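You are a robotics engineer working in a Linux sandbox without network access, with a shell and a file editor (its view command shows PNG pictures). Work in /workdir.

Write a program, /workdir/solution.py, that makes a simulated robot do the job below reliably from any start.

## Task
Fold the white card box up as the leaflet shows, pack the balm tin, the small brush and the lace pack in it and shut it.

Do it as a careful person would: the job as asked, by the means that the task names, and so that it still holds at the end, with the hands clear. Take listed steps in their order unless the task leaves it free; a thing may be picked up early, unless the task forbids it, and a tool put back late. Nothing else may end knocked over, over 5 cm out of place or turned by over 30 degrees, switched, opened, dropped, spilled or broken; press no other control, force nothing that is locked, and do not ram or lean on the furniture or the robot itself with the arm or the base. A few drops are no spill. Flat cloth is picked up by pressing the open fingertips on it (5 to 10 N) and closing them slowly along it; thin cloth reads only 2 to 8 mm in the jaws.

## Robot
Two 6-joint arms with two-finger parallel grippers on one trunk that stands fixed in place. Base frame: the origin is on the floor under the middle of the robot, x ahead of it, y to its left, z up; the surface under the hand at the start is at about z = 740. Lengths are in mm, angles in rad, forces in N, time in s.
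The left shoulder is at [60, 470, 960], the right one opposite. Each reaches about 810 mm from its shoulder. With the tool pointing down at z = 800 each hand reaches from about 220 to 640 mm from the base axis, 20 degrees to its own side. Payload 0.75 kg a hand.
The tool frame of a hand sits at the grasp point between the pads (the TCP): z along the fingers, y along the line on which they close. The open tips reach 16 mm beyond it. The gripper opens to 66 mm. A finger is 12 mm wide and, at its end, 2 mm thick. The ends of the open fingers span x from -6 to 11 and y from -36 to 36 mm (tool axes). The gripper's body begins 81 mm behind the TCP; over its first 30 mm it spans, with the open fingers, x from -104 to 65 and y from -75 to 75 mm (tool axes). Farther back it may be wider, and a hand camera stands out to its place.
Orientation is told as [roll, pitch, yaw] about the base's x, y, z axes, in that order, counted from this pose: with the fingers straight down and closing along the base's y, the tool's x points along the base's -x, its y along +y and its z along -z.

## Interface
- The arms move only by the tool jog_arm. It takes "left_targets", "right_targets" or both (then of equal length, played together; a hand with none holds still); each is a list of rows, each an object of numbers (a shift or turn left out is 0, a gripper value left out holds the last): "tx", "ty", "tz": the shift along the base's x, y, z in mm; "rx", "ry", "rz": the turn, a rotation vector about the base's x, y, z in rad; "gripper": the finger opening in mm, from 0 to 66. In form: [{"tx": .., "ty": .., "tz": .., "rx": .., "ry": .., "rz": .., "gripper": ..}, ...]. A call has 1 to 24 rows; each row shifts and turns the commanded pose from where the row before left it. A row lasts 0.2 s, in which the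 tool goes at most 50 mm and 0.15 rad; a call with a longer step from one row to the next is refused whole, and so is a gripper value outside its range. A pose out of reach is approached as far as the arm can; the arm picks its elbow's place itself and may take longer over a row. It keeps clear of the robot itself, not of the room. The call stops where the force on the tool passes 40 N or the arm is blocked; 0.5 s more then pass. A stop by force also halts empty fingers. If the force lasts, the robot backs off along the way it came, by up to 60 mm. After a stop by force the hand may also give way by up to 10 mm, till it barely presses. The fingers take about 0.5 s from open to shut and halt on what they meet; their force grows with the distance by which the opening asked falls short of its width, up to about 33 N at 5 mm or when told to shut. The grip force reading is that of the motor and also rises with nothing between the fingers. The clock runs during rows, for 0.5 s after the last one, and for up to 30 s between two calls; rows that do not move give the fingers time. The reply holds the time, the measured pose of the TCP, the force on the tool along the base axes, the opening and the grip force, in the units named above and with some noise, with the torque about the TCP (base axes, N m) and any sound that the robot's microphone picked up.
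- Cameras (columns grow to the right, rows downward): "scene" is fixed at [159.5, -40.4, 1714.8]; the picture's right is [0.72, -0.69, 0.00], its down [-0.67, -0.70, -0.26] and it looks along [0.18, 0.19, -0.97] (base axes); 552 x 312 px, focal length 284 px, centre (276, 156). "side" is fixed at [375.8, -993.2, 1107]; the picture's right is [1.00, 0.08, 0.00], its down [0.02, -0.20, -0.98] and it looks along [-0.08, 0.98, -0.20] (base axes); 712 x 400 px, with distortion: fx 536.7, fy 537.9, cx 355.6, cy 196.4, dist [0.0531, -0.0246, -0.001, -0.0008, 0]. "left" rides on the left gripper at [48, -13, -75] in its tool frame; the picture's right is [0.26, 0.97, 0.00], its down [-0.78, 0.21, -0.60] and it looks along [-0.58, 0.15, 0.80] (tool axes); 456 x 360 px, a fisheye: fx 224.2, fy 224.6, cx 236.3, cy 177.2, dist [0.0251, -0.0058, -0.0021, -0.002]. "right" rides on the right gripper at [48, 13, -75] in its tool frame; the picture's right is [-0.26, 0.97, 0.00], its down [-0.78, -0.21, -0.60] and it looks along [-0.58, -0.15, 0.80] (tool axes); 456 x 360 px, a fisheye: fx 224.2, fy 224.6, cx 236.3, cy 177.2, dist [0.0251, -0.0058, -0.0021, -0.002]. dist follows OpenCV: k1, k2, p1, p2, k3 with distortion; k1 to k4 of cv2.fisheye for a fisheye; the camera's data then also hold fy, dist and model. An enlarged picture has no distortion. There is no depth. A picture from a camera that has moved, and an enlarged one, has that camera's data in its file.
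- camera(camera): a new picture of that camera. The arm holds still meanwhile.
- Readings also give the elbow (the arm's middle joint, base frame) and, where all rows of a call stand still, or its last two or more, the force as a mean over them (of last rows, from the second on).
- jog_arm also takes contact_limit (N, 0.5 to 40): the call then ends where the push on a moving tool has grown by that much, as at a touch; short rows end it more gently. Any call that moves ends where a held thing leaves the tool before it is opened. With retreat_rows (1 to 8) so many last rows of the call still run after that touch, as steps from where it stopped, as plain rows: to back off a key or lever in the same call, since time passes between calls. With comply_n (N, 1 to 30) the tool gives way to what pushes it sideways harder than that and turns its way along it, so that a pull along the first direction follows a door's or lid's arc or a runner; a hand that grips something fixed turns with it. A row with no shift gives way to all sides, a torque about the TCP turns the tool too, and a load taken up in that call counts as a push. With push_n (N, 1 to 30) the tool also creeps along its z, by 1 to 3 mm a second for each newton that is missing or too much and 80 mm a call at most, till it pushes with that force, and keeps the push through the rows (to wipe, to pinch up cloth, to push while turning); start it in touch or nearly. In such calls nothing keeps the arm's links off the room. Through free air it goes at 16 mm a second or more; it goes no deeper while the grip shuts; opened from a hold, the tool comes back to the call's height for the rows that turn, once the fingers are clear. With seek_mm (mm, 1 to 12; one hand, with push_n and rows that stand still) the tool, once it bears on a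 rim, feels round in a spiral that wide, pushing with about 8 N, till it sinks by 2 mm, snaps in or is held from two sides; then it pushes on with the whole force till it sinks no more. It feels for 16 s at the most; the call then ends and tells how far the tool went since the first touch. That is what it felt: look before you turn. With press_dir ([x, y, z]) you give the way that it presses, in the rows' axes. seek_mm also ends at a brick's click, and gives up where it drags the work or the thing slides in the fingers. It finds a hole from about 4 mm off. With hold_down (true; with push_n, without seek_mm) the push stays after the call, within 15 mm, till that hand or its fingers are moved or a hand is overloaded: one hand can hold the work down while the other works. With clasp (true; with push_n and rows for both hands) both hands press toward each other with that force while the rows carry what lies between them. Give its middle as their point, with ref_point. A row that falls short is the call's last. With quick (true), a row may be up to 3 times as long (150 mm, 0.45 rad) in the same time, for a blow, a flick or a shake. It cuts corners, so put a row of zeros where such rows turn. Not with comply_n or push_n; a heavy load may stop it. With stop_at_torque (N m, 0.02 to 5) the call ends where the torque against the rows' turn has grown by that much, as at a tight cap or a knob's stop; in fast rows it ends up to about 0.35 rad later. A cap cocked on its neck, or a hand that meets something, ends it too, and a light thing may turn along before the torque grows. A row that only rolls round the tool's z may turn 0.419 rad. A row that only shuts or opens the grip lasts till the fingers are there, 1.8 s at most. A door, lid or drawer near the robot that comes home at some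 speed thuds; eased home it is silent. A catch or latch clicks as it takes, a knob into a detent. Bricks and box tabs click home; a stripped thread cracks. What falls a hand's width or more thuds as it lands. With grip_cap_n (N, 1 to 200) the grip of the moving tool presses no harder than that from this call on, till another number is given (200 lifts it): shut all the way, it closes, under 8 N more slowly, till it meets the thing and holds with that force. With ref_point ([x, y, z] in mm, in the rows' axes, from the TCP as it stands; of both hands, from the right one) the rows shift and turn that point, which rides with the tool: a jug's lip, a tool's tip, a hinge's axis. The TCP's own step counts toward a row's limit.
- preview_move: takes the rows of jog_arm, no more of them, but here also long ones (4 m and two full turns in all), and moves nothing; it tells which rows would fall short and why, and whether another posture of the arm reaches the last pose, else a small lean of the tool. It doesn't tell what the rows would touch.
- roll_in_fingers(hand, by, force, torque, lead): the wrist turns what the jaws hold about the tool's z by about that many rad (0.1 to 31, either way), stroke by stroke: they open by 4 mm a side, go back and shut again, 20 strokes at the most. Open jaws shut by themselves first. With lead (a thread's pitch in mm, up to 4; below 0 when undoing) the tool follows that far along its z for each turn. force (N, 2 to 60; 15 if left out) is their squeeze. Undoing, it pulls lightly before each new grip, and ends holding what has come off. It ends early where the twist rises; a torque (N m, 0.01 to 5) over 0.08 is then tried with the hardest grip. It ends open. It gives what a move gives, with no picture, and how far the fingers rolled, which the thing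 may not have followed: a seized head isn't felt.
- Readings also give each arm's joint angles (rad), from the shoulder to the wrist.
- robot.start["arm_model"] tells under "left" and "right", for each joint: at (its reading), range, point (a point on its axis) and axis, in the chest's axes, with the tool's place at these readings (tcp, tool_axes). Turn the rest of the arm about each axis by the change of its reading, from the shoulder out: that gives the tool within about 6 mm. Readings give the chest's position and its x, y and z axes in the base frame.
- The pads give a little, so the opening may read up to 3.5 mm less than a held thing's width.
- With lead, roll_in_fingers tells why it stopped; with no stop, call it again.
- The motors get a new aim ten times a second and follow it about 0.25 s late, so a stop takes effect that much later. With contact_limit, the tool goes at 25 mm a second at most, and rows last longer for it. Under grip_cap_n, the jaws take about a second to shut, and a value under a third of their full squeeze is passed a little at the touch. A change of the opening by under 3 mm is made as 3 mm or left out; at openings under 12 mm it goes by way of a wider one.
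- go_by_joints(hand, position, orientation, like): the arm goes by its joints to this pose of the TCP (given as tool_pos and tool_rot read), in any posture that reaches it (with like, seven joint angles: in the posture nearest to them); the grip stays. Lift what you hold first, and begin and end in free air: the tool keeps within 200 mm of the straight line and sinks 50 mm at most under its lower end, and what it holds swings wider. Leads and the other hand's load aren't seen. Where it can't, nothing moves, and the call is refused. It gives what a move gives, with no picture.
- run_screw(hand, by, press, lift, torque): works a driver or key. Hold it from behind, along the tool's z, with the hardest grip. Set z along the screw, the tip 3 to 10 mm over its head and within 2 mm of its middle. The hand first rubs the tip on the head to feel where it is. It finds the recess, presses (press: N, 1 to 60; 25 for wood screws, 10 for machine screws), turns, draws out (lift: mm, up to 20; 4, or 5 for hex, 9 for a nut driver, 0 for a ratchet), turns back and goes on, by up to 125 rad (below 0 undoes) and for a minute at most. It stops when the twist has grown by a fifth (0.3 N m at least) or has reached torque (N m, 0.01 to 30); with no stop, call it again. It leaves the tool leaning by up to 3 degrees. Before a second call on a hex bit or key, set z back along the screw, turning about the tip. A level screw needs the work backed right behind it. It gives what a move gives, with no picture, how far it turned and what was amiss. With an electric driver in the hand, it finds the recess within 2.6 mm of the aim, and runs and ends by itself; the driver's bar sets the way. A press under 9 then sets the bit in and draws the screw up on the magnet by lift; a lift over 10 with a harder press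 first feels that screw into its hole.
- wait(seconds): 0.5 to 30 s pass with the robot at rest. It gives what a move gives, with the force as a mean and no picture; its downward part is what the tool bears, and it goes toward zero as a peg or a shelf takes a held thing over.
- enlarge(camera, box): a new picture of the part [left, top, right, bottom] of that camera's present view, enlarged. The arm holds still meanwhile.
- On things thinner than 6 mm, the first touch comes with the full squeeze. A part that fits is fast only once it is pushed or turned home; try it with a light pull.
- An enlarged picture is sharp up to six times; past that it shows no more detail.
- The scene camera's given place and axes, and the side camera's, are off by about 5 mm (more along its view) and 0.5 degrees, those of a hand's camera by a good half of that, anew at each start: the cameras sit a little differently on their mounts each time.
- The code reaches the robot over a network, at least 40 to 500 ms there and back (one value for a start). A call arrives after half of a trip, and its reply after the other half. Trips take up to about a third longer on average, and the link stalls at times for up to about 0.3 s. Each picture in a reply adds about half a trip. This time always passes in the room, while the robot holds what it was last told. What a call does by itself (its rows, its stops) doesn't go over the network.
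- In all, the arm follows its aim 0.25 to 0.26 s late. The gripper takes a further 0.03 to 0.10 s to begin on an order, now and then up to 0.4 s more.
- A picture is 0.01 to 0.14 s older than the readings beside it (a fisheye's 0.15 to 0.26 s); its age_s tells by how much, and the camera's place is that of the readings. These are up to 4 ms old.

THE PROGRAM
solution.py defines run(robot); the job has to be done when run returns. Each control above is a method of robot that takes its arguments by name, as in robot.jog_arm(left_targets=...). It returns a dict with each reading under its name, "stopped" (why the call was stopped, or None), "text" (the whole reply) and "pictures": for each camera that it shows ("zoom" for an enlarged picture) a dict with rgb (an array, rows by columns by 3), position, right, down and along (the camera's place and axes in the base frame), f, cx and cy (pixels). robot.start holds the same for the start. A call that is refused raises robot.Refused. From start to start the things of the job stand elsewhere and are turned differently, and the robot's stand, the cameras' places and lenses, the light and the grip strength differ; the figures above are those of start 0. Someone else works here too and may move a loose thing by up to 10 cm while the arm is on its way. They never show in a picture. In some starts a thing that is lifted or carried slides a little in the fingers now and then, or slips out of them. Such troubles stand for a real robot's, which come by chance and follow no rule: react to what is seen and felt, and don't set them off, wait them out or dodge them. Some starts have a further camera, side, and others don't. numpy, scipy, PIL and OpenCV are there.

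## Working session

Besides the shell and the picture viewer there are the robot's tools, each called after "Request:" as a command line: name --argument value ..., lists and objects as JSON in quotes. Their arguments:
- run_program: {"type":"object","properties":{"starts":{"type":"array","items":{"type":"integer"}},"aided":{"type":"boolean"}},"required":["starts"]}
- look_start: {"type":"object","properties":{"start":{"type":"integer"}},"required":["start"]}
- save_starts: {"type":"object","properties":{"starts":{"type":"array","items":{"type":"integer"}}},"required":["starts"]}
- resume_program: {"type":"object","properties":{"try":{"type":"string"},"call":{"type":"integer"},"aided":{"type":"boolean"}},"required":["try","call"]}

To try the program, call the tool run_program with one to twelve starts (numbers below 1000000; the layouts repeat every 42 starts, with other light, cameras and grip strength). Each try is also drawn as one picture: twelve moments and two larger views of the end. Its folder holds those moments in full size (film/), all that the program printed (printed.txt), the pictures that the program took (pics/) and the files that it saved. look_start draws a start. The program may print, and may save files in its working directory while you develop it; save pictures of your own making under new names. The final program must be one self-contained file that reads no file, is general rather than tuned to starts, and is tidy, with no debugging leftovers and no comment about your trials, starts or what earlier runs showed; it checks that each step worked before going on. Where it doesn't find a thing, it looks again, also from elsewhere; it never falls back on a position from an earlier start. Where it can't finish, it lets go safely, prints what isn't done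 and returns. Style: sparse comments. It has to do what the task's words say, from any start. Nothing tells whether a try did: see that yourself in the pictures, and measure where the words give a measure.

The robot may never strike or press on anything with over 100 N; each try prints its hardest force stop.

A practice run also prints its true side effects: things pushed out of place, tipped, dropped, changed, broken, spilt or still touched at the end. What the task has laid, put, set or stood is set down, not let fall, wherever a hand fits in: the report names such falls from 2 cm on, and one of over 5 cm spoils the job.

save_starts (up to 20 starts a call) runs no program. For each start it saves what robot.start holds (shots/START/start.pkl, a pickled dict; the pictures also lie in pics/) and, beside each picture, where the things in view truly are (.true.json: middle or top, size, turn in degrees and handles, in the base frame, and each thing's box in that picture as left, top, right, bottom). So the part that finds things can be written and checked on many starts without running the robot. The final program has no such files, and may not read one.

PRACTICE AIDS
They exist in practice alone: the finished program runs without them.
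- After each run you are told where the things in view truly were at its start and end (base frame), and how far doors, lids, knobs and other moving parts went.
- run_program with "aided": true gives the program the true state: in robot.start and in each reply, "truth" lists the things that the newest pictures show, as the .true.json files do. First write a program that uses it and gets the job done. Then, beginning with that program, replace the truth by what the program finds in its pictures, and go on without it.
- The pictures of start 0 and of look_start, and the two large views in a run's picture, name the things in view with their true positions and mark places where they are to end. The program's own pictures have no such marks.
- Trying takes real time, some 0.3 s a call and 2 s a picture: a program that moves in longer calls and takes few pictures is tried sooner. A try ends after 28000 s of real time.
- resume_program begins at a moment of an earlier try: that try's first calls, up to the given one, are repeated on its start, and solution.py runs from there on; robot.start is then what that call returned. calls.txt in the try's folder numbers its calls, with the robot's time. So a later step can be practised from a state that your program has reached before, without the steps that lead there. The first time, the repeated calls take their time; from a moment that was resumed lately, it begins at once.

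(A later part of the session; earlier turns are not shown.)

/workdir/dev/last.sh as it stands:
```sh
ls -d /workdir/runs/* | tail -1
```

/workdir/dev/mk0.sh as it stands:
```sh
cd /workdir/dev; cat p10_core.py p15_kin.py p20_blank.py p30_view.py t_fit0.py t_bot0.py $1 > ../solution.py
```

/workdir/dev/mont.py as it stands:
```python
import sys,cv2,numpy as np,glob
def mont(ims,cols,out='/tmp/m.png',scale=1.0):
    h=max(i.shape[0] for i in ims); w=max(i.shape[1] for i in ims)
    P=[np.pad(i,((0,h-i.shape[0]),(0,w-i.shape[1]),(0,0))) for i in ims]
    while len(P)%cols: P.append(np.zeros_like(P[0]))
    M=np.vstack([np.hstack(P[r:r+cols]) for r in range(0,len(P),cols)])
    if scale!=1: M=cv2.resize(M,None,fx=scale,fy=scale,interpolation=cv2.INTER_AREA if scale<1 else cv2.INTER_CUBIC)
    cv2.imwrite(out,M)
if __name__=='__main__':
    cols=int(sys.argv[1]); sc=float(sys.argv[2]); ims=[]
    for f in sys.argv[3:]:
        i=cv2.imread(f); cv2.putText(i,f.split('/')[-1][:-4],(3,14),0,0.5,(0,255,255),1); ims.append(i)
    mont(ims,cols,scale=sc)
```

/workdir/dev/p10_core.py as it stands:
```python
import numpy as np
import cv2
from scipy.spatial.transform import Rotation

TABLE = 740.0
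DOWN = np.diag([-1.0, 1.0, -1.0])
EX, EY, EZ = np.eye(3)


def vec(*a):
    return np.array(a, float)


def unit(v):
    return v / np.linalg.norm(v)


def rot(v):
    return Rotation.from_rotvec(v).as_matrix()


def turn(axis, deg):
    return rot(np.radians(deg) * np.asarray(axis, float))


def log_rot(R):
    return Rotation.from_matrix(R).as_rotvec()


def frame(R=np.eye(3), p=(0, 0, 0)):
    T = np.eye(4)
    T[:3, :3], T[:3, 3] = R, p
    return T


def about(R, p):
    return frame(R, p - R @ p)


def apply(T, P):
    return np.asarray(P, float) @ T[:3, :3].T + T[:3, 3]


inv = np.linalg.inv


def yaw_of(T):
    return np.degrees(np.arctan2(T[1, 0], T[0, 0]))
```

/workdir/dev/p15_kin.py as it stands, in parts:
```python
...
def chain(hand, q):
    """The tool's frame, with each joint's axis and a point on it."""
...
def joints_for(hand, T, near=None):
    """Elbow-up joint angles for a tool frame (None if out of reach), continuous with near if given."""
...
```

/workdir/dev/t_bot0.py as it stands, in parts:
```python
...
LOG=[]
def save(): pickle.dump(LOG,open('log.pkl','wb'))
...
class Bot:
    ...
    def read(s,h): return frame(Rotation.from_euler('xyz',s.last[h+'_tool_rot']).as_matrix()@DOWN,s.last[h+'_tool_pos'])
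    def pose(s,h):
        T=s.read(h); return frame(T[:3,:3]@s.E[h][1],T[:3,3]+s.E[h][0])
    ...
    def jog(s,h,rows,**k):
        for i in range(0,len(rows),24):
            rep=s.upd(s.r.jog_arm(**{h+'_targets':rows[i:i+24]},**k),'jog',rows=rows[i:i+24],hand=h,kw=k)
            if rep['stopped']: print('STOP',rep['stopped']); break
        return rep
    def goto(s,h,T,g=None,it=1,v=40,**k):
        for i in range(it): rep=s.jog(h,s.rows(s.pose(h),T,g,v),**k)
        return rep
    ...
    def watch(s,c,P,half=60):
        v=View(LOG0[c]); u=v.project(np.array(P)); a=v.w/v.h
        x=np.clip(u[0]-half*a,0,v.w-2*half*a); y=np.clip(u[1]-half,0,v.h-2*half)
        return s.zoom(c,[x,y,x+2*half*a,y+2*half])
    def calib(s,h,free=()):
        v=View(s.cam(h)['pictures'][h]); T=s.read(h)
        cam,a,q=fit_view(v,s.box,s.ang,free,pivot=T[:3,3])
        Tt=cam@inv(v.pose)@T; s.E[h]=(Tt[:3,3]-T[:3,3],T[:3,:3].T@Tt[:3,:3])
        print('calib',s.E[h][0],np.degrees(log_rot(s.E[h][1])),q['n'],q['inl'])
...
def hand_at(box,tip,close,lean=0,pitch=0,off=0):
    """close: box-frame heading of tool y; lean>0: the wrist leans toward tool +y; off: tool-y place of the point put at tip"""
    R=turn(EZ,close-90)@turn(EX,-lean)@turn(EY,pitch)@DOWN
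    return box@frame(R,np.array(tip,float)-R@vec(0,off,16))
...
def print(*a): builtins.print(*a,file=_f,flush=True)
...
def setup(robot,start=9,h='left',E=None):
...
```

Request:
resume_program --try "012_start9" --call 79 --aided true

```text
start 9: the program ran to its end; ended at 118 s after 27 calls; force stops 2, the hardest at 41 N; side effects: none; picture: runs/013_start9/film.png
truly, at the start (base frame, mm): white card box middle [471.0, 230.0, 741.0], turned 15.0 degrees; balm tin middle [405.0, -40.0, 750.0], turned 173.0 degrees; white card box inside top [471.0, 232.0, 743.0], turned 15.0 degrees; small brush middle [304.0, 63.0, 750.0], turned -100.0 degrees; lace pack middle [547.0, -58.0, 749.0], turned -156.0 degrees; white card box back wall middle [447.0, 323.0, 741.0], turned to -0.0 degrees (shut 90.0, open 0.0); white card box left back ear middle [335.0, 293.0, 741.0], turned to 0.0 degrees (shut 90.0, open 0.0); white card box left side middle [359.0, 200.0, 741.0], turned to 0.0 degrees (shut 90.0, open 0.0); white card box lid middle [423.0, 411.0, 741.0], turned to -0.0 degrees (shut 90.0, open 0.0); white card box left lid wing middle [321.0, 387.0, 741.0], turned to 0.0 degrees (shut 90.0, open 0.0); white card box right back ear middle [559.0, 352.0, 741.0], turned to 0.0 degrees (shut 90.0, open 0.0); white card box front wall middle [496.0, 137.0, 741.0], turned to -0.0 degrees (shut 90.0, open 0.0); white card box left front ear middle [384.0, 106.0, 741.0], turned to -0.0 degrees (shut 90.0, open 0.0); white card box right side middle [584.0, 260.0, 741.0], turned to 0.0 degrees (shut 90.0, open 0.0); white card box right lid wing middle [525.0, 441.0, 741.0], turned to 0.0 degrees (shut 90.0, open 0.0); white card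 box wall top middle [503.0, 110.0, 741.0], turned to -0.0 degrees (shut 90.0, open 0.0)
truly, at the end (base frame, mm): white card box middle [551.0, 273.0, 742.0], turned 13.0 degrees; balm tin middle [405.0, -40.0, 750.0], turned 173.0 degrees; white card box inside top [550.0, 275.0, 743.0], turned 13.0 degrees; small brush middle [304.0, 63.0, 750.0], turned -100.0 degrees; lace pack middle [547.0, -58.0, 749.0], turned -156.0 degrees; white card box left side middle [459.0, 252.0, 766.0], turned to 83.6 degrees (shut 90.0, open 0.0); white card box left front ear middle [477.0, 156.0, 766.0], turned to -6.5 degrees (shut 90.0, open 0.0); white card box left back ear middle [435.0, 344.0, 766.0], turned to -6.8 degrees (shut 90.0, open 0.0); white card box front wall middle [572.0, 179.0, 742.0], turned to -0.0 degrees (shut 90.0, open 0.0); white card box back wall middle [529.0, 367.0, 742.0], turned to -0.1 degrees (shut 90.0, open 0.0); white card box wall top middle [578.0, 152.0, 742.0], turned to 0.0 degrees (shut 90.0, open 0.0); white card box inner wall middle [584.0, 125.0, 742.0], turned to 0.0 degrees (shut 90.0, open 0.0); white card box left lid wing middle [406.0, 435.0, 742.0], turned to 0.2 degrees (shut 90.0, open 0.0); white card box right side middle [664.0, 299.0, 742.0], turned to 0.5 degrees (shut 90.0, open 0.0); white card box lid middle [509.0, 455.0, 741.0], turned to 0.1 degrees (shut 90.0, open 0.0); white card box right front ear middle [685.0, 204.0, 742.0], turned to 0.6 degrees (shut 90.0, open 0.0)
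truly, parts that move: white card box back wall turns from 90 (shut) to 0 (open) degrees: -0 at the start, -0.7 to 1.1 on the way, -0.1 at the end; white card box left back ear turns from 90 (shut) to 0 (open) degrees: 0 at the start, -21.6 to 0.1 on the way, -6.8 at the end; white card box left side turns from 90 (shut) to 0 (open) degrees: 0 at the start, 0 to 146.7 on the way, 83.6 at the end; white card box lid turns from 90 (shut) to 0 (open) degrees: -0 at the start, -0.1 to 0.2 on the way, 0.1 at the end; white card box left lid wing turns from 90 (shut) to 0 (open) degrees: 0 at the start, 0 to 0.2 on the way, 0.2 at the end; white card box right back ear turns from 90 (shut) to 0 (open) degrees: 0 at the start, 0 to 1.1 on the way, 0.8 at the end; white card box front wall turns from 90 (shut) to 0 (open) degrees: -0 at the start, -0 to 0.5 on the way, -0 at the end; white card box left front ear turns from 90 (shut) to 0 (open) degrees: -0 at the start, -21.3 to -0 on the way, -6.5 at the end
```

```bash
cd /workdir; cat $(sh dev/last.sh)/out.txt; ls $(sh dev/last.sh)/pics | head -40 | tr '\n' ' '
```

```text
#5 start tip [-131.9    3.    32.6] w 0.0 23.1 F [-5.3  5.3  1.7] [530.0, 261.0, 741.0] 15.0 0 sideL=64
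#7 [-110, 0, 36] tip [-119.3    0.5   35.9] w 0.0 23.5 F [-5.4  5.4  2.1] [539.0, 264.0, 741.0] 16.0 0 sideL=64
#9 [-100, 0, 37] tip [-113.    -1.3   38.7] w 0.0 22.6 F [-7.2  6.2  7. ] [541.0, 265.0, 741.0] 16.0 0 sideL=72
#11 [-90, 0, 38] tip [-102.2   -1.2   38.9] w 0.0 23.1 F [-6.2  4.   5.6] [541.0, 265.0, 741.0] 16.0 0 sideL=87
#13 [-80, 0, 37] tip [-92.1  -1.3  36.4] w 0.0 23.2 F [-6.8  4.9  4.1] [541.0, 265.0, 741.0] 16.0 0 sideL=99
#15 [-70, 0, 33] tip [-83.1  -1.2  32.8] w 0.0 22.4 F [-6.   4.9  3. ] [542.0, 267.0, 741.0] 15.0 0 sideL=111
#17 [-62, 0, 26] tip [-76.   -1.8  25.5] w 0.0 22.7 F [-9.4  6.6  3.8] [543.0, 267.0, 741.0] 15.0 0 sideL=128
#19 [-57, 0, 18] tip [-73.3  -2.7  21.2] w 0.0 23.4 F [-9.2  5.7 10.6] [545.0, 267.0, 741.0] 15.0 0 sideL=137 fearL=-2 bearL=-2
#21 [-55, 0, 10] tip [-71.2  -3.   19.2] w 0.0 22.8 F [-12.7   8.9  23.5] [548.0, 266.0, 741.0] 15.0 0 sideL=142 fearL=-8 bearL=-8
STOP stopped in row 1 (left hand): the force on the tool passed its limit at 41 N (the readings are from after the stop); the commanded pose is now the measured one
#23 [-55, 0, 5] tip [-69.9  -2.9  18.1] w 0.0 23.3 F [-0.6 -1.1  7.1] [548.0, 266.0, 741.0] 15.0 0 sideL=145 fearL=-18 bearL=-19
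#25 [-55, 0, 1] tip [-69.1  -2.8  17.1] w 0.0 23.1 F [-5.5  5.3 23.3] [548.0, 266.0, 741.0] 15.0 0 sideL=147 fearL=-21 bearL=-22
#27 up tip [-82.7  -6.6  79.9] w 0.0 23.3 F [-0.5  0.4 -4.6] [551.0, 273.0, 742.0] 13.0 0 sideL=84 fearL=-6 bearL=-7
099_zoom.json 099_zoom.png 100_side.json 100_side.png 104_zoom.json 104_zoom.png 107_zoom.json 107_zoom.png 109_zoom.json 109_zoom.png 111_zoom.json 111_zoom.png 113_zoom.json 113_zoom.png 115_zoom.json 115_zoom.png 118_zoom.json 118_zoom.png 120_zoom.json 120_zoom.png 122_zoom.json 122_zoom.png 124_zoom.json 124_zoom.png 127_zoom.json 127_zoom.png 129_zoom.json 129_zoom.png 
```

```bash
cd /workdir; R=runs/013_start9/pics; python3 dev/mont.py 3 0.6 $R/104_zoom.png $R/109_zoom.png $R/113_zoom.png $R/118_zoom.png $R/127_zoom.png $R/129_zoom.png
```

```text
(no output)
```

View /tmp/m.png

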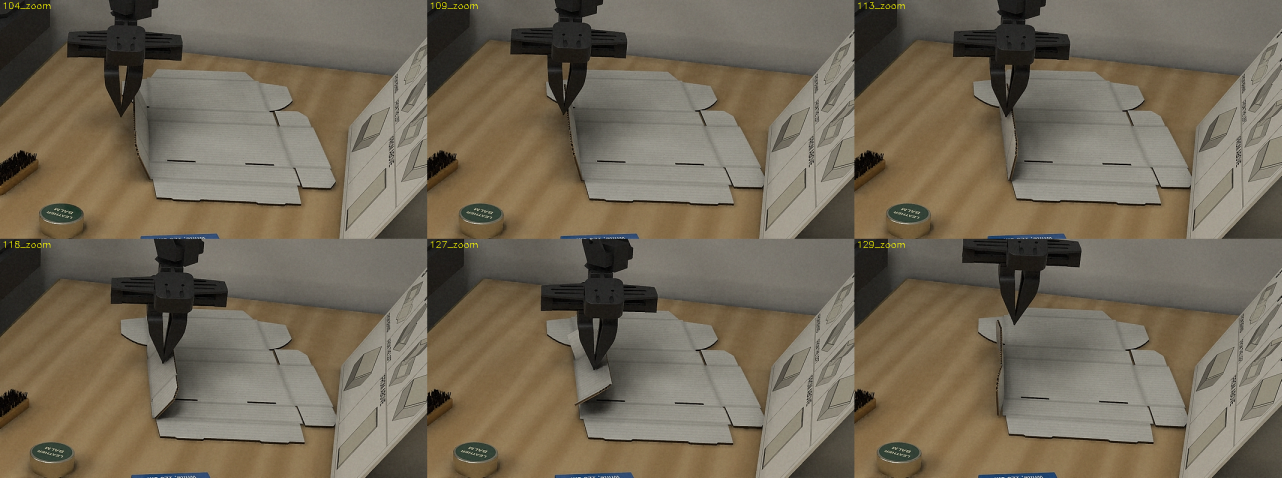

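```bash
cd /workdir/dev; cat > e10.py <<'E'
def run(robot):
    b=Bot(robot); h='left'; rng=np.random.default_rng(1)
    C=b.read(h); data=[]
    def go(T,v=40):
        nonlocal C
        rows=b.rows(C,T,v=v); r=b.jog(h,rows); C=T if not r['stopped'] else b.read(h)
        data.append((C.copy(),b.read(h),np.array(b.last[h+'_joint angles']),b.last[h+'_ft_force'],len(rows),r['stopped']))
    go(C)
    for k in range(14):
        p=vec(rng.uniform(300,480),rng.uniform(100,480),rng.uniform(880,900))
        R=turn(EZ,rng.uniform(-150,80))@turn(EX,rng.uniform(-35,35))@DOWN
        T=frame(R,p); go(T)
        for j in range(8):
            if j%4==3: go(C); continue
            s=rng.choice([2,5,12,25])
            go(frame(rot(rng.normal(size=3)*s/250)@C[:3,:3],C[:3,3]+rng.normal(size=3)*s/1.7),v=rng.choice([5,40]))
    pickle.dump(data,open('sys.pkl','wb'))
E
sh mk0.sh e10.py
```

```text
(no output)
```

Request:
run_program --starts '[9]'

```text
start 9: the program ran to its end; ended at 166 s after 127 calls; force stops 0; side effects: none; picture: runs/014_start9/film.png
truly, at the start (base frame, mm): white card box middle [471.0, 230.0, 741.0], turned 15.0 degrees; balm tin middle [405.0, -40.0, 750.0], turned 173.0 degrees; white card box inside top [471.0, 232.0, 743.0], turned 15.0 degrees; small brush middle [304.0, 63.0, 750.0], turned -100.0 degrees; lace pack middle [547.0, -58.0, 749.0], turned -156.0 degrees; white card box back wall middle [447.0, 323.0, 741.0], turned to -0.0 degrees (shut 90.0, open 0.0); white card box left back ear middle [335.0, 293.0, 741.0], turned to 0.0 degrees (shut 90.0, open 0.0); white card box left side middle [359.0, 200.0, 741.0], turned to 0.0 degrees (shut 90.0, open 0.0); white card box lid middle [423.0, 411.0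, 741.0], turned to -0.0 degrees (shut 90.0, open 0.0); white card box left lid wing middle [321.0, 387.0, 741.0], turned to 0.0 degrees (shut 90.0, open 0.0); white card box right back ear middle [559.0, 352.0, 741.0], turned to 0.0 degrees (shut 90.0, open 0.0); white card box front wall middle [496.0, 137.0, 741.0], turned to -0.0 degrees (shut 90.0, open 0.0); white card box left front ear middle [384.0, 106.0, 741.0], turned to -0.0 degrees (shut 90.0, open 0.0); white card box right side middle [584.0, 260.0, 741.0], turned to 0.0 degrees (shut 90.0, open 0.0); white card box right lid wing middle [525.0, 441.0, 741.0], turned to 0.0 degrees (shut 90.0, open 0.0); white card box wall top middle [503.0, 110.0, 741.0], turned to -0.0 degrees (shut 90.0, open 0.0)
truly, at the end (base frame, mm): white card box middle [471.0, 230.0, 741.0], turned 15.0 degrees; balm tin middle [405.0, -40.0, 750.0], turned 173.0 degrees; white card box inside top [471.0, 232.0, 743.0], turned 15.0 degrees; small brush middle [304.0, 63.0, 750.0], turned -100.0 degrees; lace pack middle [547.0, -58.0, 749.0], turned -156.0 degrees; white card box left back ear middle [335.0, 293.0, 741.0], turned to 0.0 degrees (shut 90.0, open 0.0); white card box left lid wing middle [321.0, 387.0, 741.0], turned to 0.0 degrees (shut 90.0, open 0.0); white card box left side middle [359.0, 200.0, 741.0], turned to 0.0 degrees (shut 90.0, open 0.0); white card box back wall middle [447.0, 323.0, 741.0], turned to -0.0 degrees (shut 90.0, open 0.0); white card box lid middle [423.0, 411.0, 741.0], turned to -0.0 degrees (shut 90.0, open 0.0); white card box left front ear middle [384.0, 106.0, 741.0], turned to -0.0 degrees (shut 90.0, open 0.0); white card box lid flap middle [401.0, 495.0, 741.0],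 turned to 0.0 degrees (shut 90.0, open 0.0); white card box front wall middle [496.0, 137.0, 741.0], turned to -0.0 degrees (shut 90.0, open 0.0); white card box right back ear middle [559.0, 352.0, 741.0], turned to 0.0 degrees (shut 90.0, open 0.0); white card box right lid wing middle [525.0, 441.0, 741.0], turned to 0.0 degrees (shut 90.0, open 0.0); white card box wall top middle [503.0, 110.0, 741.0], turned to -0.0 degrees (shut 90.0, open 0.0)
truly, parts that move: white card box back wall turns from 90 (shut) to 0 (open) degrees: -0 at the start, -0 to -0 on the way, -0 at the end; white card box left back ear turns from 90 (shut) to 0 (open) degrees: 0 at the start, 0 to 0 on the way, 0 at the end; white card box left side turns from 90 (shut) to 0 (open) degrees: 0 at the start, 0 to 0 on the way, 0 at the end; white card box lid turns from 90 (shut) to 0 (open) degrees: -0 at the start, -0 to -0 on the way, -0 at the end; white card box left lid wing turns from 90 (shut) to 0 (open) degrees: 0 at the start, 0 to 0 on the way, 0 at the end; white card box right back ear turns from 90 (shut) to 0 (open) degrees: 0 at the start, 0 to 0 on the way, 0 at the end; white card box front wall turns from 90 (shut) to 0 (open) degrees: -0 at the start, -0 to -0 on the way, -0 at the end; white card box left front ear turns from 90 (shut) to 0 (open) degrees: -0 at the start, -0 to -0 on the way, -0 at the end
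```

```bash
cd /workdir/dev; cat > d_sys.py <<'E'
exec(open('p10_core.py').read()+open('p15_kin.py').read())
import pickle,sys
np.set_printoptions(precision=2,suppress=True,linewidth=200)
D=pickle.load(open(sys.argv[1],'rb')); h='left'
qc=[];qm=[]
for C,M,j,f,n,s in D:
    near=j[[0,1,3,4,5,6]]
    qc.append(joints_for(h,C,near)); qm.append(joints_for(h,M,near))
qc=np.degrees(qc);qm=np.degrees(qm)
for i in range(0,30): print(i,D[i][4],'dcmd',qc[i]-qc[max(i-1,0)],'err',qm[i]-qc[i],D[i][5])
print(np.abs(qm-np.degrees([d[2][[0,1,3,4,5,6]] for d in D])).max(0))
E
python3 d_sys.py $(sh last.sh)/sys.pkl
```

```text
0 1 dcmd [0. 0. 0. 0. 0. 0.] err [ 0.01 -0.03  0.04 -0.16 -0.06  0.04] None
1 9 dcmd [-29.96  -8.52  36.22   8.07 -40.34  32.75] err [ 1.   -0.34 -0.23 -1.72  0.51  1.97] None
2 2 dcmd [-1.71  1.43 -3.92  3.04  6.1  -0.64] err [ 1.   -0.77  0.89 -1.43 -0.6   1.83] None
3 3 dcmd [ 0.54 -0.03  3.32  1.96 -6.39  1.77] err [ 0.35 -0.71 -0.29 -1.39  0.53  1.45] None
4 5 dcmd [ 4.26  2.33  0.47 -1.6  -4.75  8.36] err [ 0.69 -0.84  0.04 -1.82  0.33  1.98] None
5 1 dcmd [0. 0. 0. 0. 0. 0.] err [ 0.71 -0.81  0.05 -1.94  0.26  2.14] None
6 1 dcmd [ 0.31  1.26 -1.4   0.5   0.34  0.29] err [ 0.33 -0.96  0.89 -2.02  0.    1.94] None
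7 1 dcmd [ 0.3  -0.48  0.33 -1.32  0.86  0.74] err [ 0.45 -0.45  0.46 -1.72  0.39  2.23] None
8 1 dcmd [ -3.52   0.29   0.12   9.13   1.64 -15.18] err [ 0.78 -0.74  0.37 -2.14  0.02  2.55] None
9 1 dcmd [0. 0. 0. 0. 0. 0.] err [ 0.82 -0.72  0.32 -2.    0.15  2.64] None
10 6 dcmd [  0.31 -15.93  12.83   7.68   5.66 -45.13] err [-0.21  0.07 -0.24 -0.56 -0.37  0.83] None
11 1 dcmd [-1.31  4.66 -2.55  1.77  2.26 -4.9 ] err [ 0.11 -0.75  0.67 -0.22 -0.29  0.39] None
12 2 dcmd [-0.5   0.07  0.63 -0.35  1.15 -2.74] err [ 0.21 -0.58 -0.06  0.03 -0.29  0.76] None
13 1 dcmd [ 2.14 -0.39  1.85  0.42 -6.96  0.05] err [-0.28 -0.21 -0.3  -0.48  0.55  0.59] None
14 1 dcmd [0. 0. 0. 0. 0. 0.] err [-0.19 -0.27 -0.13 -0.45  0.19  0.58] None
15 1 dcmd [ 0.61 -0.08  0.35 -2.18  1.81  1.89] err [ 0.07 -0.27 -0.06 -0.33 -0.4   0.55] None
16 1 dcmd [-0.49  0.07  0.61  1.15 -1.7  -3.42] err [ 0.2  -0.38 -0.03 -0.23  0.14  0.87] None
17 1 dcmd [ 0.25  0.1  -0.11 -0.46 -0.09  1.  ] err [-0.03 -0.5   0.1   0.22  0.18 -0.  ] None
18 1 dcmd [0. 0. 0. 0. 0. 0.] err [-0.05 -0.52  0.15  0.24  0.17 -0.05] None
19 12 dcmd [ 53.38  31.13 -49.63 -45.24  22.99  -4.94] err [-0.41 -0.88  1.46  1.03 -0.74 -0.69] None
20 1 dcmd [-2.48 -1.09  0.67  3.44 -0.57 -4.27] err [-0.26  0.28  0.66  0.54 -0.34 -0.62] None
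21 3 dcmd [ -5.23  -1.43   1.93  15.36  -1.4  -12.25] err [-0.25  0.88  0.3   0.72  0.06 -0.58] None
22 1 dcmd [ 0.06  0.16 -0.43  0.01  0.29 -0.27] err [-0.24  0.64  0.94  0.72 -0.36 -0.25] None
23 1 dcmd [0. 0. 0. 0. 0. 0.] err [-0.27  0.57  1.01  0.76 -0.47 -0.3 ] None
24 1 dcmd [-0.04 -0.28  1.43 -0.93 -4.39  1.01] err [-0.31  0.67  0.43  1.02  0.21 -1.14] None
25 1 dcmd [-0.18 -0.33  0.46  0.41 -1.21 -0.78] err [-0.23  0.8   0.43  0.6   0.01 -0.51] None
26 1 dcmd [ 0.09  0.45  1.22  1.81 -3.85 -3.49] err [-0.34  0.31  0.17  0.62  0.45 -0.69] None
27 1 dcmd [0. 0. 0. 0. 0. 0.] err [-0.35  0.34  0.13  0.75  0.51 -0.79] None
28 13 dcmd [ 2.4  -8.78 12.6   1.54 -7.84 97.4 ] err [ 0.07  0.72 -0.08 -1.05  0.49  0.7 ] None
29 1 dcmd [-0.95  5.47 -5.35  1.36  3.29 -8.27] err [ 0.39 -0.78  1.42 -0.84 -0.43  0.95] None
[0.13 0.2  0.27 0.23 0.22 0.3 ]
```

```bash
cd /workdir/dev; cat >> d_sys.py <<'E'
import matplotlib; matplotlib.use('Agg'); import matplotlib.pyplot as plt
fig,ax=plt.subplots(6,2,figsize=(13,9))
for k in range(6):
    e=(qm-qc)[:,k]; d=np.diff(qc[:,k],prepend=qc[0,k])
    ax[k,0].plot(e,'-',lw=.5); ax[k,0].scatter(range(len(e)),e,c=np.clip(d,-1,1),cmap='coolwarm',s=12); ax[k,0].grid()
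ec=np.array([[*(M[:3,3]-C[:3,3]),*np.degrees(log_rot(M[:3,:3]@C[:3,:3].T))] for C,M,*_ in D])
for k in range(6): ax[k,1].plot(ec[:,k],'.-',lw=.5); ax[k,1].grid()
plt.tight_layout(); plt.savefig('/tmp/m.png',dpi=80)
E
python3 d_sys.py $(sh last.sh)/sys.pkl | tail -1
```

```text
[0.13 0.2  0.27 0.23 0.22 0.3 ]Traceback (most recent call last):
  File "/workdir/dev/d_sys.py", line 12, in <module>
    import matplotlib; matplotlib.use('Agg'); import matplotlib.pyplot as plt
    ^^^^^^^^^^^^^^^^^
ModuleNotFoundError: No module named 'matplotlib'
```

View /tmp/m.png

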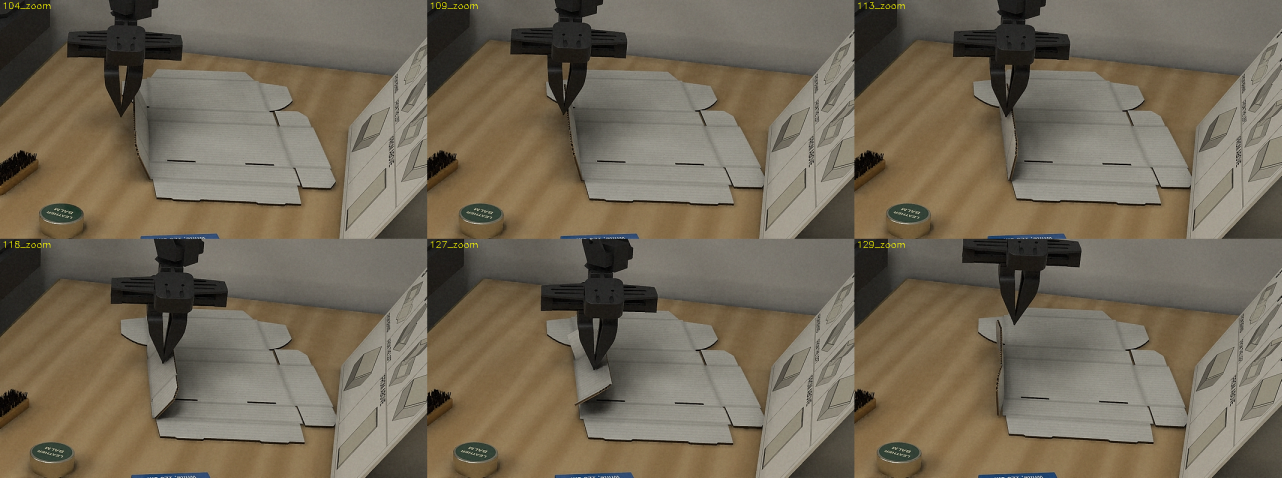

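```bash
cd /workdir/dev; cat > plot.py <<'E'
import cv2,numpy as np
def panel(y,c=None,w=640,h=120,title=''):
    y=np.asarray(y,float); im=np.full((h,w,3),255,np.uint8); lo,hi=min(y.min(),0),max(y.max(),0); sp=(hi-lo) or 1
    X=np.linspace(30,w-5,len(y)); Y=h-8-(y-lo)/sp*(h-16); y0=int(h-8-(0-lo)/sp*(h-16))
    cv2.line(im,(0,y0),(w,y0),(180,180,180),1); cv2.polylines(im,[np.c_[X,Y].astype(np.int32)],False,(120,120,120),1)
    for i in range(len(y)):
        k=0 if c is None else c[i]; cv2.circle(im,(int(X[i]),int(Y[i])),2,(0,0,255) if k>.3 else (255,0,0) if k<-.3 else (0,150,0),-1)
    cv2.putText(im,f'{hi:.1f} {title}',(0,10),0,.35,(0,0,0),1); cv2.putText(im,f'{lo:.1f}',(0,h-2),0,.35,(0,0,0),1); return im
E
head -11 d_sys.py | grep -v "^for i in range(0,30)" > d.tmp; mv d.tmp d_sys.py; cat >> d_sys.py <<'E'
from plot import panel
ec=np.array([[*(M[:3,3]-C[:3,3]),*np.degrees(log_rot(M[:3,:3]@C[:3,:3].T))] for C,M,*_ in D])
d=np.diff(qc,axis=0,prepend=qc[:1])
cv2.imwrite('/tmp/m.png',np.hstack([np.vstack([panel((qm-qc)[:,k],d[:,k]) for k in range(6)]),np.vstack([panel(ec[:,k]) for k in range(6)])]))
E
python3 d_sys.py $(sh last.sh)/sys.pkl | tail -1
```

```text
[0.13 0.2  0.27 0.23 0.22 0.3 ]
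```

View /tmp/m.png

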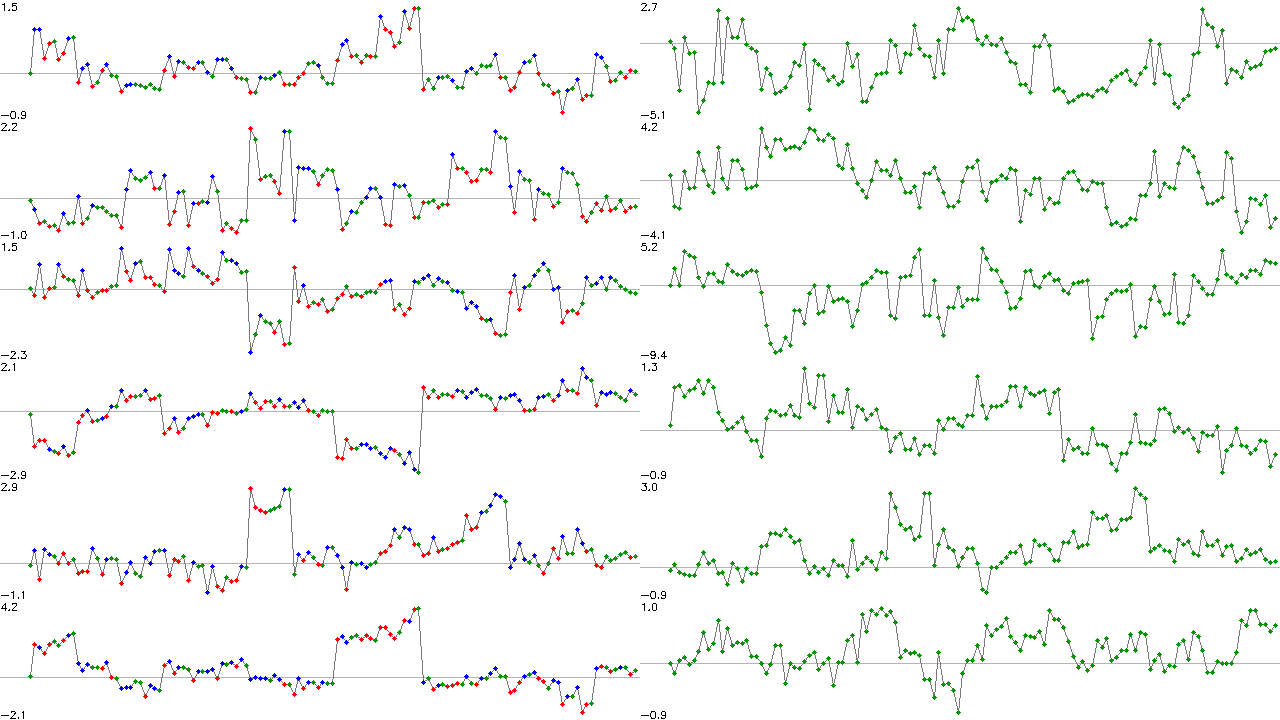

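```bash
cd /workdir/dev; cat >> t_bot0.py <<'E'
CRE={'sideL':((-91.5,0),0,49.5),'sideR':((91.5,0),180,49.5),'inner':((0,-127.4),90,47.6),'flap':((0,253.6),-90,40.4),'wingL':((-87.2,200),0,41.3),'wingR':((87.2,200),180,41.3)}
def crease_frame(b,name):
    p,hd,L=CRE[name]; return b.box@frame(turn(EZ,hd),[*p,0]),L
def tool_in(K,x,z,lean,off,flip=False,y=0):
    T=hand_at(K,[x,y,z],0,lean,off=off)
    return T@frame(turn(EZ,180)) if flip else T
def best_flip(b,h,K):
    q=[joints_for(h,tool_in(K,0,0,0,0,f)) for f in (0,1)]
    return int(abs(q[1][5])<abs(q[0][5]))
def travel(b,h,T,g=None,z=880):
    A=b.pose(h); qa=np.array(b.last[h+'_joint angles'])[[0,1,3,4,5,6]]
    if A[2,3]<z-5: b.goto(h,frame(A[:3,:3],[*A[:2,3],z])); A=b.pose(h)
    U=frame(T[:3,:3],[*T[:2,3],z]); qb=joints_for(h,U); Ts=[chain(h,qa+(qb-qa)*s)[0] for s in np.linspace(0,1,2+int(abs(qb-qa).max()/0.4))[1:]]
    rows=[]
    for N in Ts:
        N=N.copy(); N[2,3]=max(N[2,3],z); rows+=b.rows(A,N,g); A=N
    b.jog(h,rows); b.goto(h,U,g)
def spin(b,h,axis,deg,point,step=3,**k):
    n=int(np.ceil(abs(deg)/step)); r=np.radians(deg)/n*axis
    return b.jog(h,[dict(rx=float(r[0]),ry=float(r[1]),rz=float(r[2])) for _ in range(n)],ref_point=[float(x) for x in point-b.pose(h)[:3,3]],**k)
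def drag(b,h,dx,dy,dyaw=0):
    K=b.box@frame(p=[0,30,0]); f=best_flip(b,h,K); T=tool_in(K,0,6,0,0,f)
    travel(b,h,T,66); b.goto(h,T,it=2); b.jog(h,[{}]*4,push_n=8,press_dir=[0,0,-1])
    n=int(max(np.hypot(dx,dy)/10,abs(dyaw)/3))+1
    b.jog(h,[dict(tx=dx/n,ty=dy/n,rz=np.radians(dyaw)/n)]*n,push_n=8,press_dir=[0,0,-1]); b.jog(h,[{'tz':15}]*2)
E
cat > e11.py <<'E'
def run(robot):
    b,W,path=setup(robot); h='left'
    drag(b,h,-110,-10,-13); W('drag')
    name='sideR'; PD=dict(press_dir=[0,0,-1])
    for k in range(3):
        K,L=crease_frame(b,name); f=best_flip(b,h,K); at=apply(inv(b.box),K[:3,3])+[0,0,20]
        phi=np.radians(b.ang[name]); a=min(63-L*np.cos(phi),16); lean=-2.4 if k==0 else 0
        def S(t):
            W(t,at=at,half=50); K2,_=crease_frame(b,name); T=inv(K2)@b.pose(h); w=b.last[h+'_width']; s=-1 if f else 1
            print('      in',apply(T,[0,s*w/2,16]),'out',apply(T,[0,-s*w/2,16]),'lean %.1f'%np.degrees(np.arctan2(-T[0,2],-T[2,2])))
        T=tool_in(K,a,50,lean,33,f)
        if k==0: travel(b,h,T,66)
        b.goto(h,T,66,it=2); b.calib(h); b.E[h][0][2]+=2.5
        b.goto(h,tool_in(K,a,5,lean,33,f),it=3)
        b.jog(h,[{}]*4,push_n=10,**PD); S('press')
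        b.jog(h,[{'gripper':0}],grip_cap_n=11 if k==0 else 5); S('grip')
        for d in (12,11,11,11):
            w=b.last[h+'_width']; tip=apply(b.pose(h),[0,(-1 if f else 1)*w/2,16])
            spin(b,h,K[:3,1],d,tip,push_n=10,grip_cap_n=5,**PD); S('tilt')
        w=b.last[h+'_width']; g=min(66,w+15); u=-b.pose(h)[:3,1]*(-1 if f else 1)*(g-w)/2+[0,0,8]
        b.jog(h,[dict(tx=u[0],ty=u[1],tz=u[2],gripper=g)]); b.jog(h,[{'tz':25}]*2); S('up')
    save()
E
sh mk0.sh e11.py; tail -1 ../runs/013_start9/calls.txt
```

```text
106 117.6 s enlarge
```

Request:
resume_program --try "013_start9" --call 106 --aided true

```text
start 9: the program ran to its end; ended at 209 s after 76 calls; force stops 1, the hardest at 41 N; side effects: none; picture: runs/015_start9/film.png
truly, at the start (base frame, mm): white card box middle [471.0, 230.0, 741.0], turned 15.0 degrees; balm tin middle [405.0, -40.0, 750.0], turned 173.0 degrees; white card box inside top [471.0, 232.0, 743.0], turned 15.0 degrees; small brush middle [304.0, 63.0, 750.0], turned -100.0 degrees; lace pack middle [547.0, -58.0, 749.0], turned -156.0 degrees; white card box back wall middle [447.0, 323.0, 741.0], turned to -0.0 degrees (shut 90.0, open 0.0); white card box left back ear middle [335.0, 293.0, 741.0], turned to 0.0 degrees (shut 90.0, open 0.0); white card box left side middle [359.0, 200.0, 741.0], turned to 0.0 degrees (shut 90.0, open 0.0); white card box lid middle [423.0, 411.0, 741.0], turned to -0.0 degrees (shut 90.0, open 0.0); white card box left lid wing middle [321.0, 387.0, 741.0], turned to 0.0 degrees (shut 90.0, open 0.0); white card box right back ear middle [559.0, 352.0, 741.0], turned to 0.0 degrees (shut 90.0, open 0.0); white card box front wall middle [496.0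, 137.0, 741.0], turned to -0.0 degrees (shut 90.0, open 0.0); white card box left front ear middle [384.0, 106.0, 741.0], turned to -0.0 degrees (shut 90.0, open 0.0); white card box right side middle [584.0, 260.0, 741.0], turned to 0.0 degrees (shut 90.0, open 0.0); white card box right lid wing middle [525.0, 441.0, 741.0], turned to 0.0 degrees (shut 90.0, open 0.0); white card box wall top middle [503.0, 110.0, 741.0], turned to -0.0 degrees (shut 90.0, open 0.0)
truly, at the end (base frame, mm): white card box middle [552.0, 262.0, 741.0], turned 7.0 degrees; balm tin middle [405.0, -40.0, 750.0], turned 173.0 degrees; white card box inside top [551.0, 263.0, 743.0], turned 7.0 degrees; small brush middle [304.0, 63.0, 750.0], turned -100.0 degrees; lace pack middle [547.0, -58.0, 749.0], turned -156.0 degrees; white card box right side middle [667.0, 276.0, 742.0], turned to 0.4 degrees (shut 90.0, open 0.0); white card box right back ear middle [655.0, 371.0, 742.0], turned to 0.8 degrees (shut 90.0, open 0.0); white card box right front ear middle [679.0, 179.0, 742.0], turned to 0.5 degrees (shut 90.0, open 0.0); white card box back wall middle [540.0, 357.0, 741.0], turned to 0.0 degrees (shut 90.0, open 0.0); white card box front wall middle [563.0, 166.0, 742.0], turned to 0.4 degrees (shut 90.0, open 0.0); white card box wall top middle [567.0, 138.0, 742.0], turned to 0.0 degrees (shut 90.0, open 0.0); white card box left side middle [457.0, 250.0, 766.0], turned to 82.0 degrees (shut 90.0, open 0.0); white card box inner wall middle [570.0, 111.0, 742.0], turned to 0.0 degrees (shut 90.0, open 0.0); white card box left back ear middle [442.0, 345.0, 765.0], turned to -6.8 degrees (shut 90.0, open 0.0); white card box right lid wing middle [633.0, 463.0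, 742.0], turned to 0.5 degrees (shut 90.0, open 0.0); white card box left front ear middle [466.0, 153.0, 765.0], turned to -6.5 degrees (shut 90.0, open 0.0)
truly, parts that move: white card box back wall turns from 90 (shut) to 0 (open) degrees: -0 at the start, -0.1 to 0.1 on the way, 0 at the end; white card box left back ear turns from 90 (shut) to 0 (open) degrees: 0 at the start, -21.6 to 0.1 on the way, -6.8 at the end; white card box left side turns from 90 (shut) to 0 (open) degrees: 0 at the start, 0 to 146.7 on the way, 82 at the end; white card box lid turns from 90 (shut) to 0 (open) degrees: -0 at the start, -0.1 to 0.1 on the way, -0.1 at the end; white card box left lid wing turns from 90 (shut) to 0 (open) degrees: 0 at the start, 0 to 0.2 on the way, 0.2 at the end; white card box right back ear turns from 90 (shut) to 0 (open) degrees: 0 at the start, 0 to 0.8 on the way, 0.8 at the end; white card box front wall turns from 90 (shut) to 0 (open) degrees: -0 at the start, -0 to 0.5 on the way, 0.4 at the end; white card box left front ear turns from 90 (shut) to 0 (open) degrees: -0 at the start, -21.3 to -0 on the way, -6.5 at the end
```

```bash
cd /workdir; sed -e 's/sideL=.. fearL=-. bearL=-.//' $(sh dev/last.sh)/out.txt
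```

```text
#10 drag tip [-14.6  26.6  14.9] w 65.9 0.0 F [ 6.8 -3.6 -5.8] [450.0, 268.0, 742.0] 7.0 0 
calib [ 0.3 -1.2 -3.3] [0.4 1.8 3.6] 166 164
#21 press tip [110.    0.4  -0.1] w 66.0 0.2 F [-11.9   6.6  17.4] [450.0, 268.0, 741.0] 7.0 0 
      in [14.5 -0.4  1.4] out [-51.5  -0.3  -1.6] lean -2.5
#23 grip tip [108.9   0.9   0.1] w 63.2 8.8 F [-9.1  5.9 14.7] [453.0, 268.0, 741.0] 6.0 0 
      in [14.2 -0.7  1.5] out [-48.9  -1.2  -1.3] lean -2.5
#25 tilt tip [103.6   1.8   6.2] w 54.7 0.7 F [ 1.3 -0.8 10.6] [459.0, 267.0, 741.0] 6.0 0 
      in [14.8 -1.6  1.5] out [-39.1  -2.   10.9] lean 9.9
#27 tilt tip [86.6  2.8  5.6] w 23.2 0.2 F [ 2.5 -2.4 10. ] [475.0, 265.0, 741.0] 7.0 0 
      in [15.7 -2.9  1.5] out [-5.9 -2.7  9.8] lean 21.0
#29 tilt tip [80.1  6.1  0.3] w 0.0 8.4 F [ 0.2 -1.5  9.7] [484.0, 264.0, 741.0] 7.0 0 
      in [11.4 -6.1  0.3] out [11.4 -6.1  0.3] lean 32.1
#31 tilt tip [79.7  8.  -1. ] w 0.0 8.3 F [ 0.   2.  10.1] [487.0, 263.0, 741.0] 7.0 0 
      in [11.8 -8.  -1. ] out [11.8 -8.  -1. ] lean 43.8
#34 up tip [82.1  6.5 42. ] w 15.0 0.2 F [ 6.  -4.7 -5.8] [482.0, 264.0, 742.0] 7.0 0 
      in [14.9 -6.7 37. ] out [ 3.8 -6.4 47. ] lean 41.9
calib [ 0.3 -0.9 -4. ] [0.5 1.7 3.4] 160 159
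#42 press tip [110.2  -0.2   0.8] w 66.0 1.8 F [-12.4   6.4  15.3] [483.0, 264.0, 741.0] 7.0 0 
      in [14.3 -0.1  0.8] out [-51.7   0.4   0.9] lean 0.1
#44 grip tip [83.7  0.6  0.4] w 12.7 3.0 F [-1.5 -0.2 15. ] [509.0, 262.0, 741.0] 7.0 0 
      in [14.1 -0.6  0.4] out [ 1.4 -0.5  0.5] lean 0.3
#46 tilt tip [77.4  2.6  0.2] w 0.0 17.4 F [ 3.8 -3.9  9.2] [516.0, 261.0, 741.0] 7.0 0 
      in [14.1 -2.6  0.2] out [14.1 -2.6  0.2] lean 12.3
#48 tilt tip [77.   3.5  0.1] w 0.0 17.1 F [ 0.7 -2.7 12.6] [519.0, 261.0, 741.0] 7.0 0 
      in [14.5 -3.5  0.1] out [14.5 -3.5  0.1] lean 23.4
#50 tilt tip [76.1  4.4 -0.5] w 0.0 17.1 F [-1.  -2.6 11.8] [521.0, 261.0, 741.0] 7.0 0 
      in [15.4 -4.4 -0.5] out [15.4 -4.4 -0.5] lean 34.8
#52 tilt tip [75.5  6.4 -1.9] w 0.0 17.0 F [-1.7 -0.4 10.5] [524.0, 261.0, 741.0] 7.0 0 
      in [16.  -6.4 -1.9] out [16.  -6.4 -1.9] lean 46.0
#55 up tip [78.9  6.7 38. ] w 15.0 0.0 F [ 6.6 -3.9 -6.1] [517.0, 263.0, 742.0] 7.0 0 
      in [17.9 -6.9 32.8] out [ 7.2 -6.6 43.2] lean 44.1
calib [-0.4 -1.3 -3.1] [0.5 2.  3.3] 159 157
#63 press tip [110.   -0.7   1.8] w 66.0 1.2 F [ 5.3 -3.2 14.7] [518.0, 263.0, 741.0] 7.0 0 
      in [14.5  0.4  1.6] out [-51.5   1.    1.9] lean 0.3
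#65 grip tip [83.5  1.2  1.5] w 15.6 2.5 F [-2.7  1.4 14.6] [544.0, 260.0, 741.0] 7.0 0 
      in [15.8 -1.2  1.4] out [ 0.2 -1.1  1.6] lean 0.5
#67 tilt tip [79.   2.3  1.3] w 0.0 2.3 F [ 3.3 -2.8 12.5] [550.0, 260.0, 741.0] 7.0 0 
      in [12.5 -2.3  1.3] out [12.5 -2.3  1.3] lean 12.5
#69 tilt tip [78.3  3.4  1.2] w 0.0 2.1 F [ 1.8 -2.5 12.5] [553.0, 260.0, 741.0] 7.0 0 
      in [13.2 -3.4  1.2] out [13.2 -3.4  1.2] lean 23.9
#71 tilt tip [77.9  4.3  0.7] w 0.0 1.5 F [ 0.5 -3.5 11.5] [554.0, 260.0, 741.0] 7.0 0 
      in [13.6 -4.3  0.7] out [13.6 -4.3  0.7] lean 35.0
#73 tilt tip [76.   5.7 -0.4] w 0.0 2.4 F [-1.3  0.5  9.6] [557.0, 260.0, 741.0] 7.0 0 
      in [15.5 -5.7 -0.4] out [15.5 -5.7 -0.4] lean 46.0
#76 up tip [78.7  5.8 38.2] w 15.0 0.1 F [ 6.7 -3.8 -6.9] [552.0, 262.0, 741.0] 7.0 0 
      in [18.2 -5.9 33. ] out [ 7.5 -5.6 43.4] lean 44.0
```

```bash
cd /workdir/dev; cat >> t_bot0.py <<'E'
PD=dict(press_dir=[0,0,-1])
def pinch(b,name,N=15,cap=11,step=6,leans=(45,),amax=16,lean0=None,h='left',cam='side',far=True):
    K,L=crease_frame(b,name); f=best_flip(b,h,K); at=apply(inv(b.box),K[:3,3])+[0,0,20]; s=-1 if f else 1
    phi=np.radians(b.ang[name]); a=min(63-L*np.cos(phi),amax); lean=(-2.4 if phi<0.05 else 0) if lean0 is None else lean0
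    def S(t):
        b.watch(cam,apply(b.box,at),50); K2,_=crease_frame(b,name); T=inv(K2)@b.pose(h); w=b.last[h+'_width']
        print(f'#{len(LOG)-1}',name,t,'phi %.0f'%b.ang[name],'w',w,b.last[h+'_grasp_force'],'Fz',b.last[h+'_ft_force'][2],'in',apply(T,[0,s*w/2,16]),'lean %.1f'%np.degrees(np.arctan2(-T[0,2],-T[2,2])),b.tb[0][:2],b.tb[1])
    T=tool_in(K,a,60,lean,33,f)
    if far: travel(b,h,T,66)
    b.goto(h,T,66,it=2); b.calib(h); b.E[h][0][2]+=2.5
    b.goto(h,tool_in(K,a,5,lean,33,f),it=3)
    b.jog(h,[{}]*4,push_n=N,**PD)
    b.jog(h,[{'gripper':0}],grip_cap_n=cap); S('grip'); cur=lean
    for d in leans:
        w=b.last[h+'_width']; tip=apply(b.pose(h),[0,s*w/2,16])
        spin(b,h,K[:3,1],d-cur,tip,step,push_n=N,**PD); cur=d; S('tilt')
    w=b.last[h+'_width']; g=min(66,w+15); u=-b.pose(h)[:3,1]*s*(g-w)/2+[0,0,8]
    b.jog(h,[dict(tx=u[0],ty=u[1],tz=u[2],gripper=g)]); b.jog(h,[{'tz':25}]*2); S('up')
E
sed -i "s/print('calib'.*/pass/" t_bot0.py
cat > e12.py <<'E'
def run(robot):
    b,W,path=setup(robot); h='left'
    pinch(b,'sideR',15,11,6,(45,))
    pinch(b,'wingR',15,11,6,(15,30,45),amax=20)
    pinch(b,'flap',20,14,8,(45,),amax=20)
    pinch(b,'wingL',12,8,6,(45,),amax=20)
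    save()
E
sh mk0.sh e12.py; sed -n 112,119p ../runs/015_start9/calls.txt
```

```text
112 123.8 s jog_arm
113 125.3 s jog_arm
114 128.5 s jog_arm
115 129.6 s jog_arm
116 129.9 s enlarge
117 131.3 s jog_arm
118 133.1 s jog_arm
119 134.0 s jog_arm
```

Request:
resume_program --try "015_start9" --call 116 --aided true

```text
start 9: the program ran to its end; ended at 231 s after 73 calls; force stops 0; side effects: kit box lid is still touched; picture: runs/016_start9/film.png
truly, at the start (base frame, mm): white card box middle [471.0, 230.0, 741.0], turned 15.0 degrees; balm tin middle [405.0, -40.0, 750.0], turned 173.0 degrees; white card box inside top [471.0, 232.0, 743.0], turned 15.0 degrees; small brush middle [304.0, 63.0, 750.0], turned -100.0 degrees; lace pack middle [547.0, -58.0, 749.0], turned -156.0 degrees; white card box back wall middle [447.0, 323.0, 741.0], turned to -0.0 degrees (shut 90.0, open 0.0); white card box left back ear middle [335.0, 293.0, 741.0], turned to 0.0 degrees (shut 90.0, open 0.0); white card box left side middle [359.0, 200.0, 741.0], turned to 0.0 degrees (shut 90.0, open 0.0); white card box lid middle [423.0, 411.0, 741.0], turned to -0.0 degrees (shut 90.0, open 0.0); white card box left lid wing middle [321.0, 387.0, 741.0], turned to 0.0 degrees (shut 90.0, open 0.0); white card box right back ear middle [559.0, 352.0, 741.0], turned to 0.0 degrees (shut 90.0, open 0.0); white card box front wall middle [496.0, 137.0, 741.0], turned to -0.0 degrees (shut 90.0, open 0.0); white card box left front ear middle [384.0, 106.0, 741.0], turned to -0.0 degrees (shut 90.0, open 0.0); white card box right side middle [584.0, 260.0, 741.0], turned to 0.0 degrees (shut 90.0, open 0.0); white card box right lid wing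 middle [525.0, 441.0, 741.0], turned to 0.0 degrees (shut 90.0, open 0.0); white card box wall top middle [503.0, 110.0, 741.0], turned to -0.0 degrees (shut 90.0, open 0.0)
truly, at the end (base frame, mm): white card box middle [465.0, 273.0, 782.0], turned 6.0 degrees; balm tin middle [405.0, -40.0, 750.0], turned 173.0 degrees; white card box inside top [465.0, 274.0, 784.0], turned 6.0 degrees; small brush middle [304.0, 63.0, 750.0], turned -100.0 degrees; lace pack middle [547.0, -58.0, 749.0], turned -156.0 degrees; white card box left lid wing middle [339.0, 450.0, 786.0], turned to 0.5 degrees (shut 90.0, open 0.0); white card box lid middle [443.0, 458.0, 802.0], turned to -4.3 degrees (shut 90.0, open 0.0); white card box lid flap middle [432.0, 540.0, 816.0], turned to 29.5 degrees (shut 90.0, open 0.0); white card box left back ear middle [354.0, 352.0, 805.0], turned to -6.8 degrees (shut 90.0, open 0.0); white card box back wall middle [453.0, 367.0, 796.0], turned to -2.2 degrees (shut 90.0, open 0.0); white card box right lid wing middle [546.0, 471.0, 819.0], turned to 0.6 degrees (shut 90.0, open 0.0); white card box left side middle [369.0, 259.0, 791.0], turned to 82.4 degrees (shut 90.0, open 0.0); white card box right back ear middle [567.0, 379.0, 816.0], turned to 0.6 degrees (shut 90.0, open 0.0); white card box right side middle [580.0, 285.0, 800.0], turned to 0.1 degrees (shut 90.0, open 0.0); white card box left front ear middle [378.0, 164.0, 775.0], turned to -6.5 degrees (shut 90.0, open 0.0); white card box front wall middle [478.0, 179.0, 767.0], turned to 0.0 degrees (shut 90.0, open 0.0)
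truly, parts that move: white card box back wall turns from 90 (shut) to 0 (open) degrees: -0 at the start, -2.2 to 0.1 on the way, -2.2 at the end; white card box left back ear turns from 90 (shut) to 0 (open) degrees: 0 at the start, -6.8 to 0 on the way, -6.8 at the end; white card box left side turns from 90 (shut) to 0 (open) degrees: 0 at the start, 0 to 83.7 on the way, 82.4 at the end; white card box lid turns from 90 (shut) to 0 (open) degrees: -0 at the start, -4.3 to 1.5 on the way, -4.3 at the end; white card box left lid wing turns from 90 (shut) to 0 (open) degrees: 0 at the start, 0 to 0.5 on the way, 0.5 at the end; white card box right back ear turns from 90 (shut) to 0 (open) degrees: 0 at the start, 0 to 1.2 on the way, 0.6 at the end; white card box front wall turns from 90 (shut) to 0 (open) degrees: -0 at the start, -0 to 0.2 on the way, 0 at the end; white card box left front ear turns from 90 (shut) to 0 (open) degrees: -0 at the start, -6.5 to -0 on the way, -6.5 at the end
```

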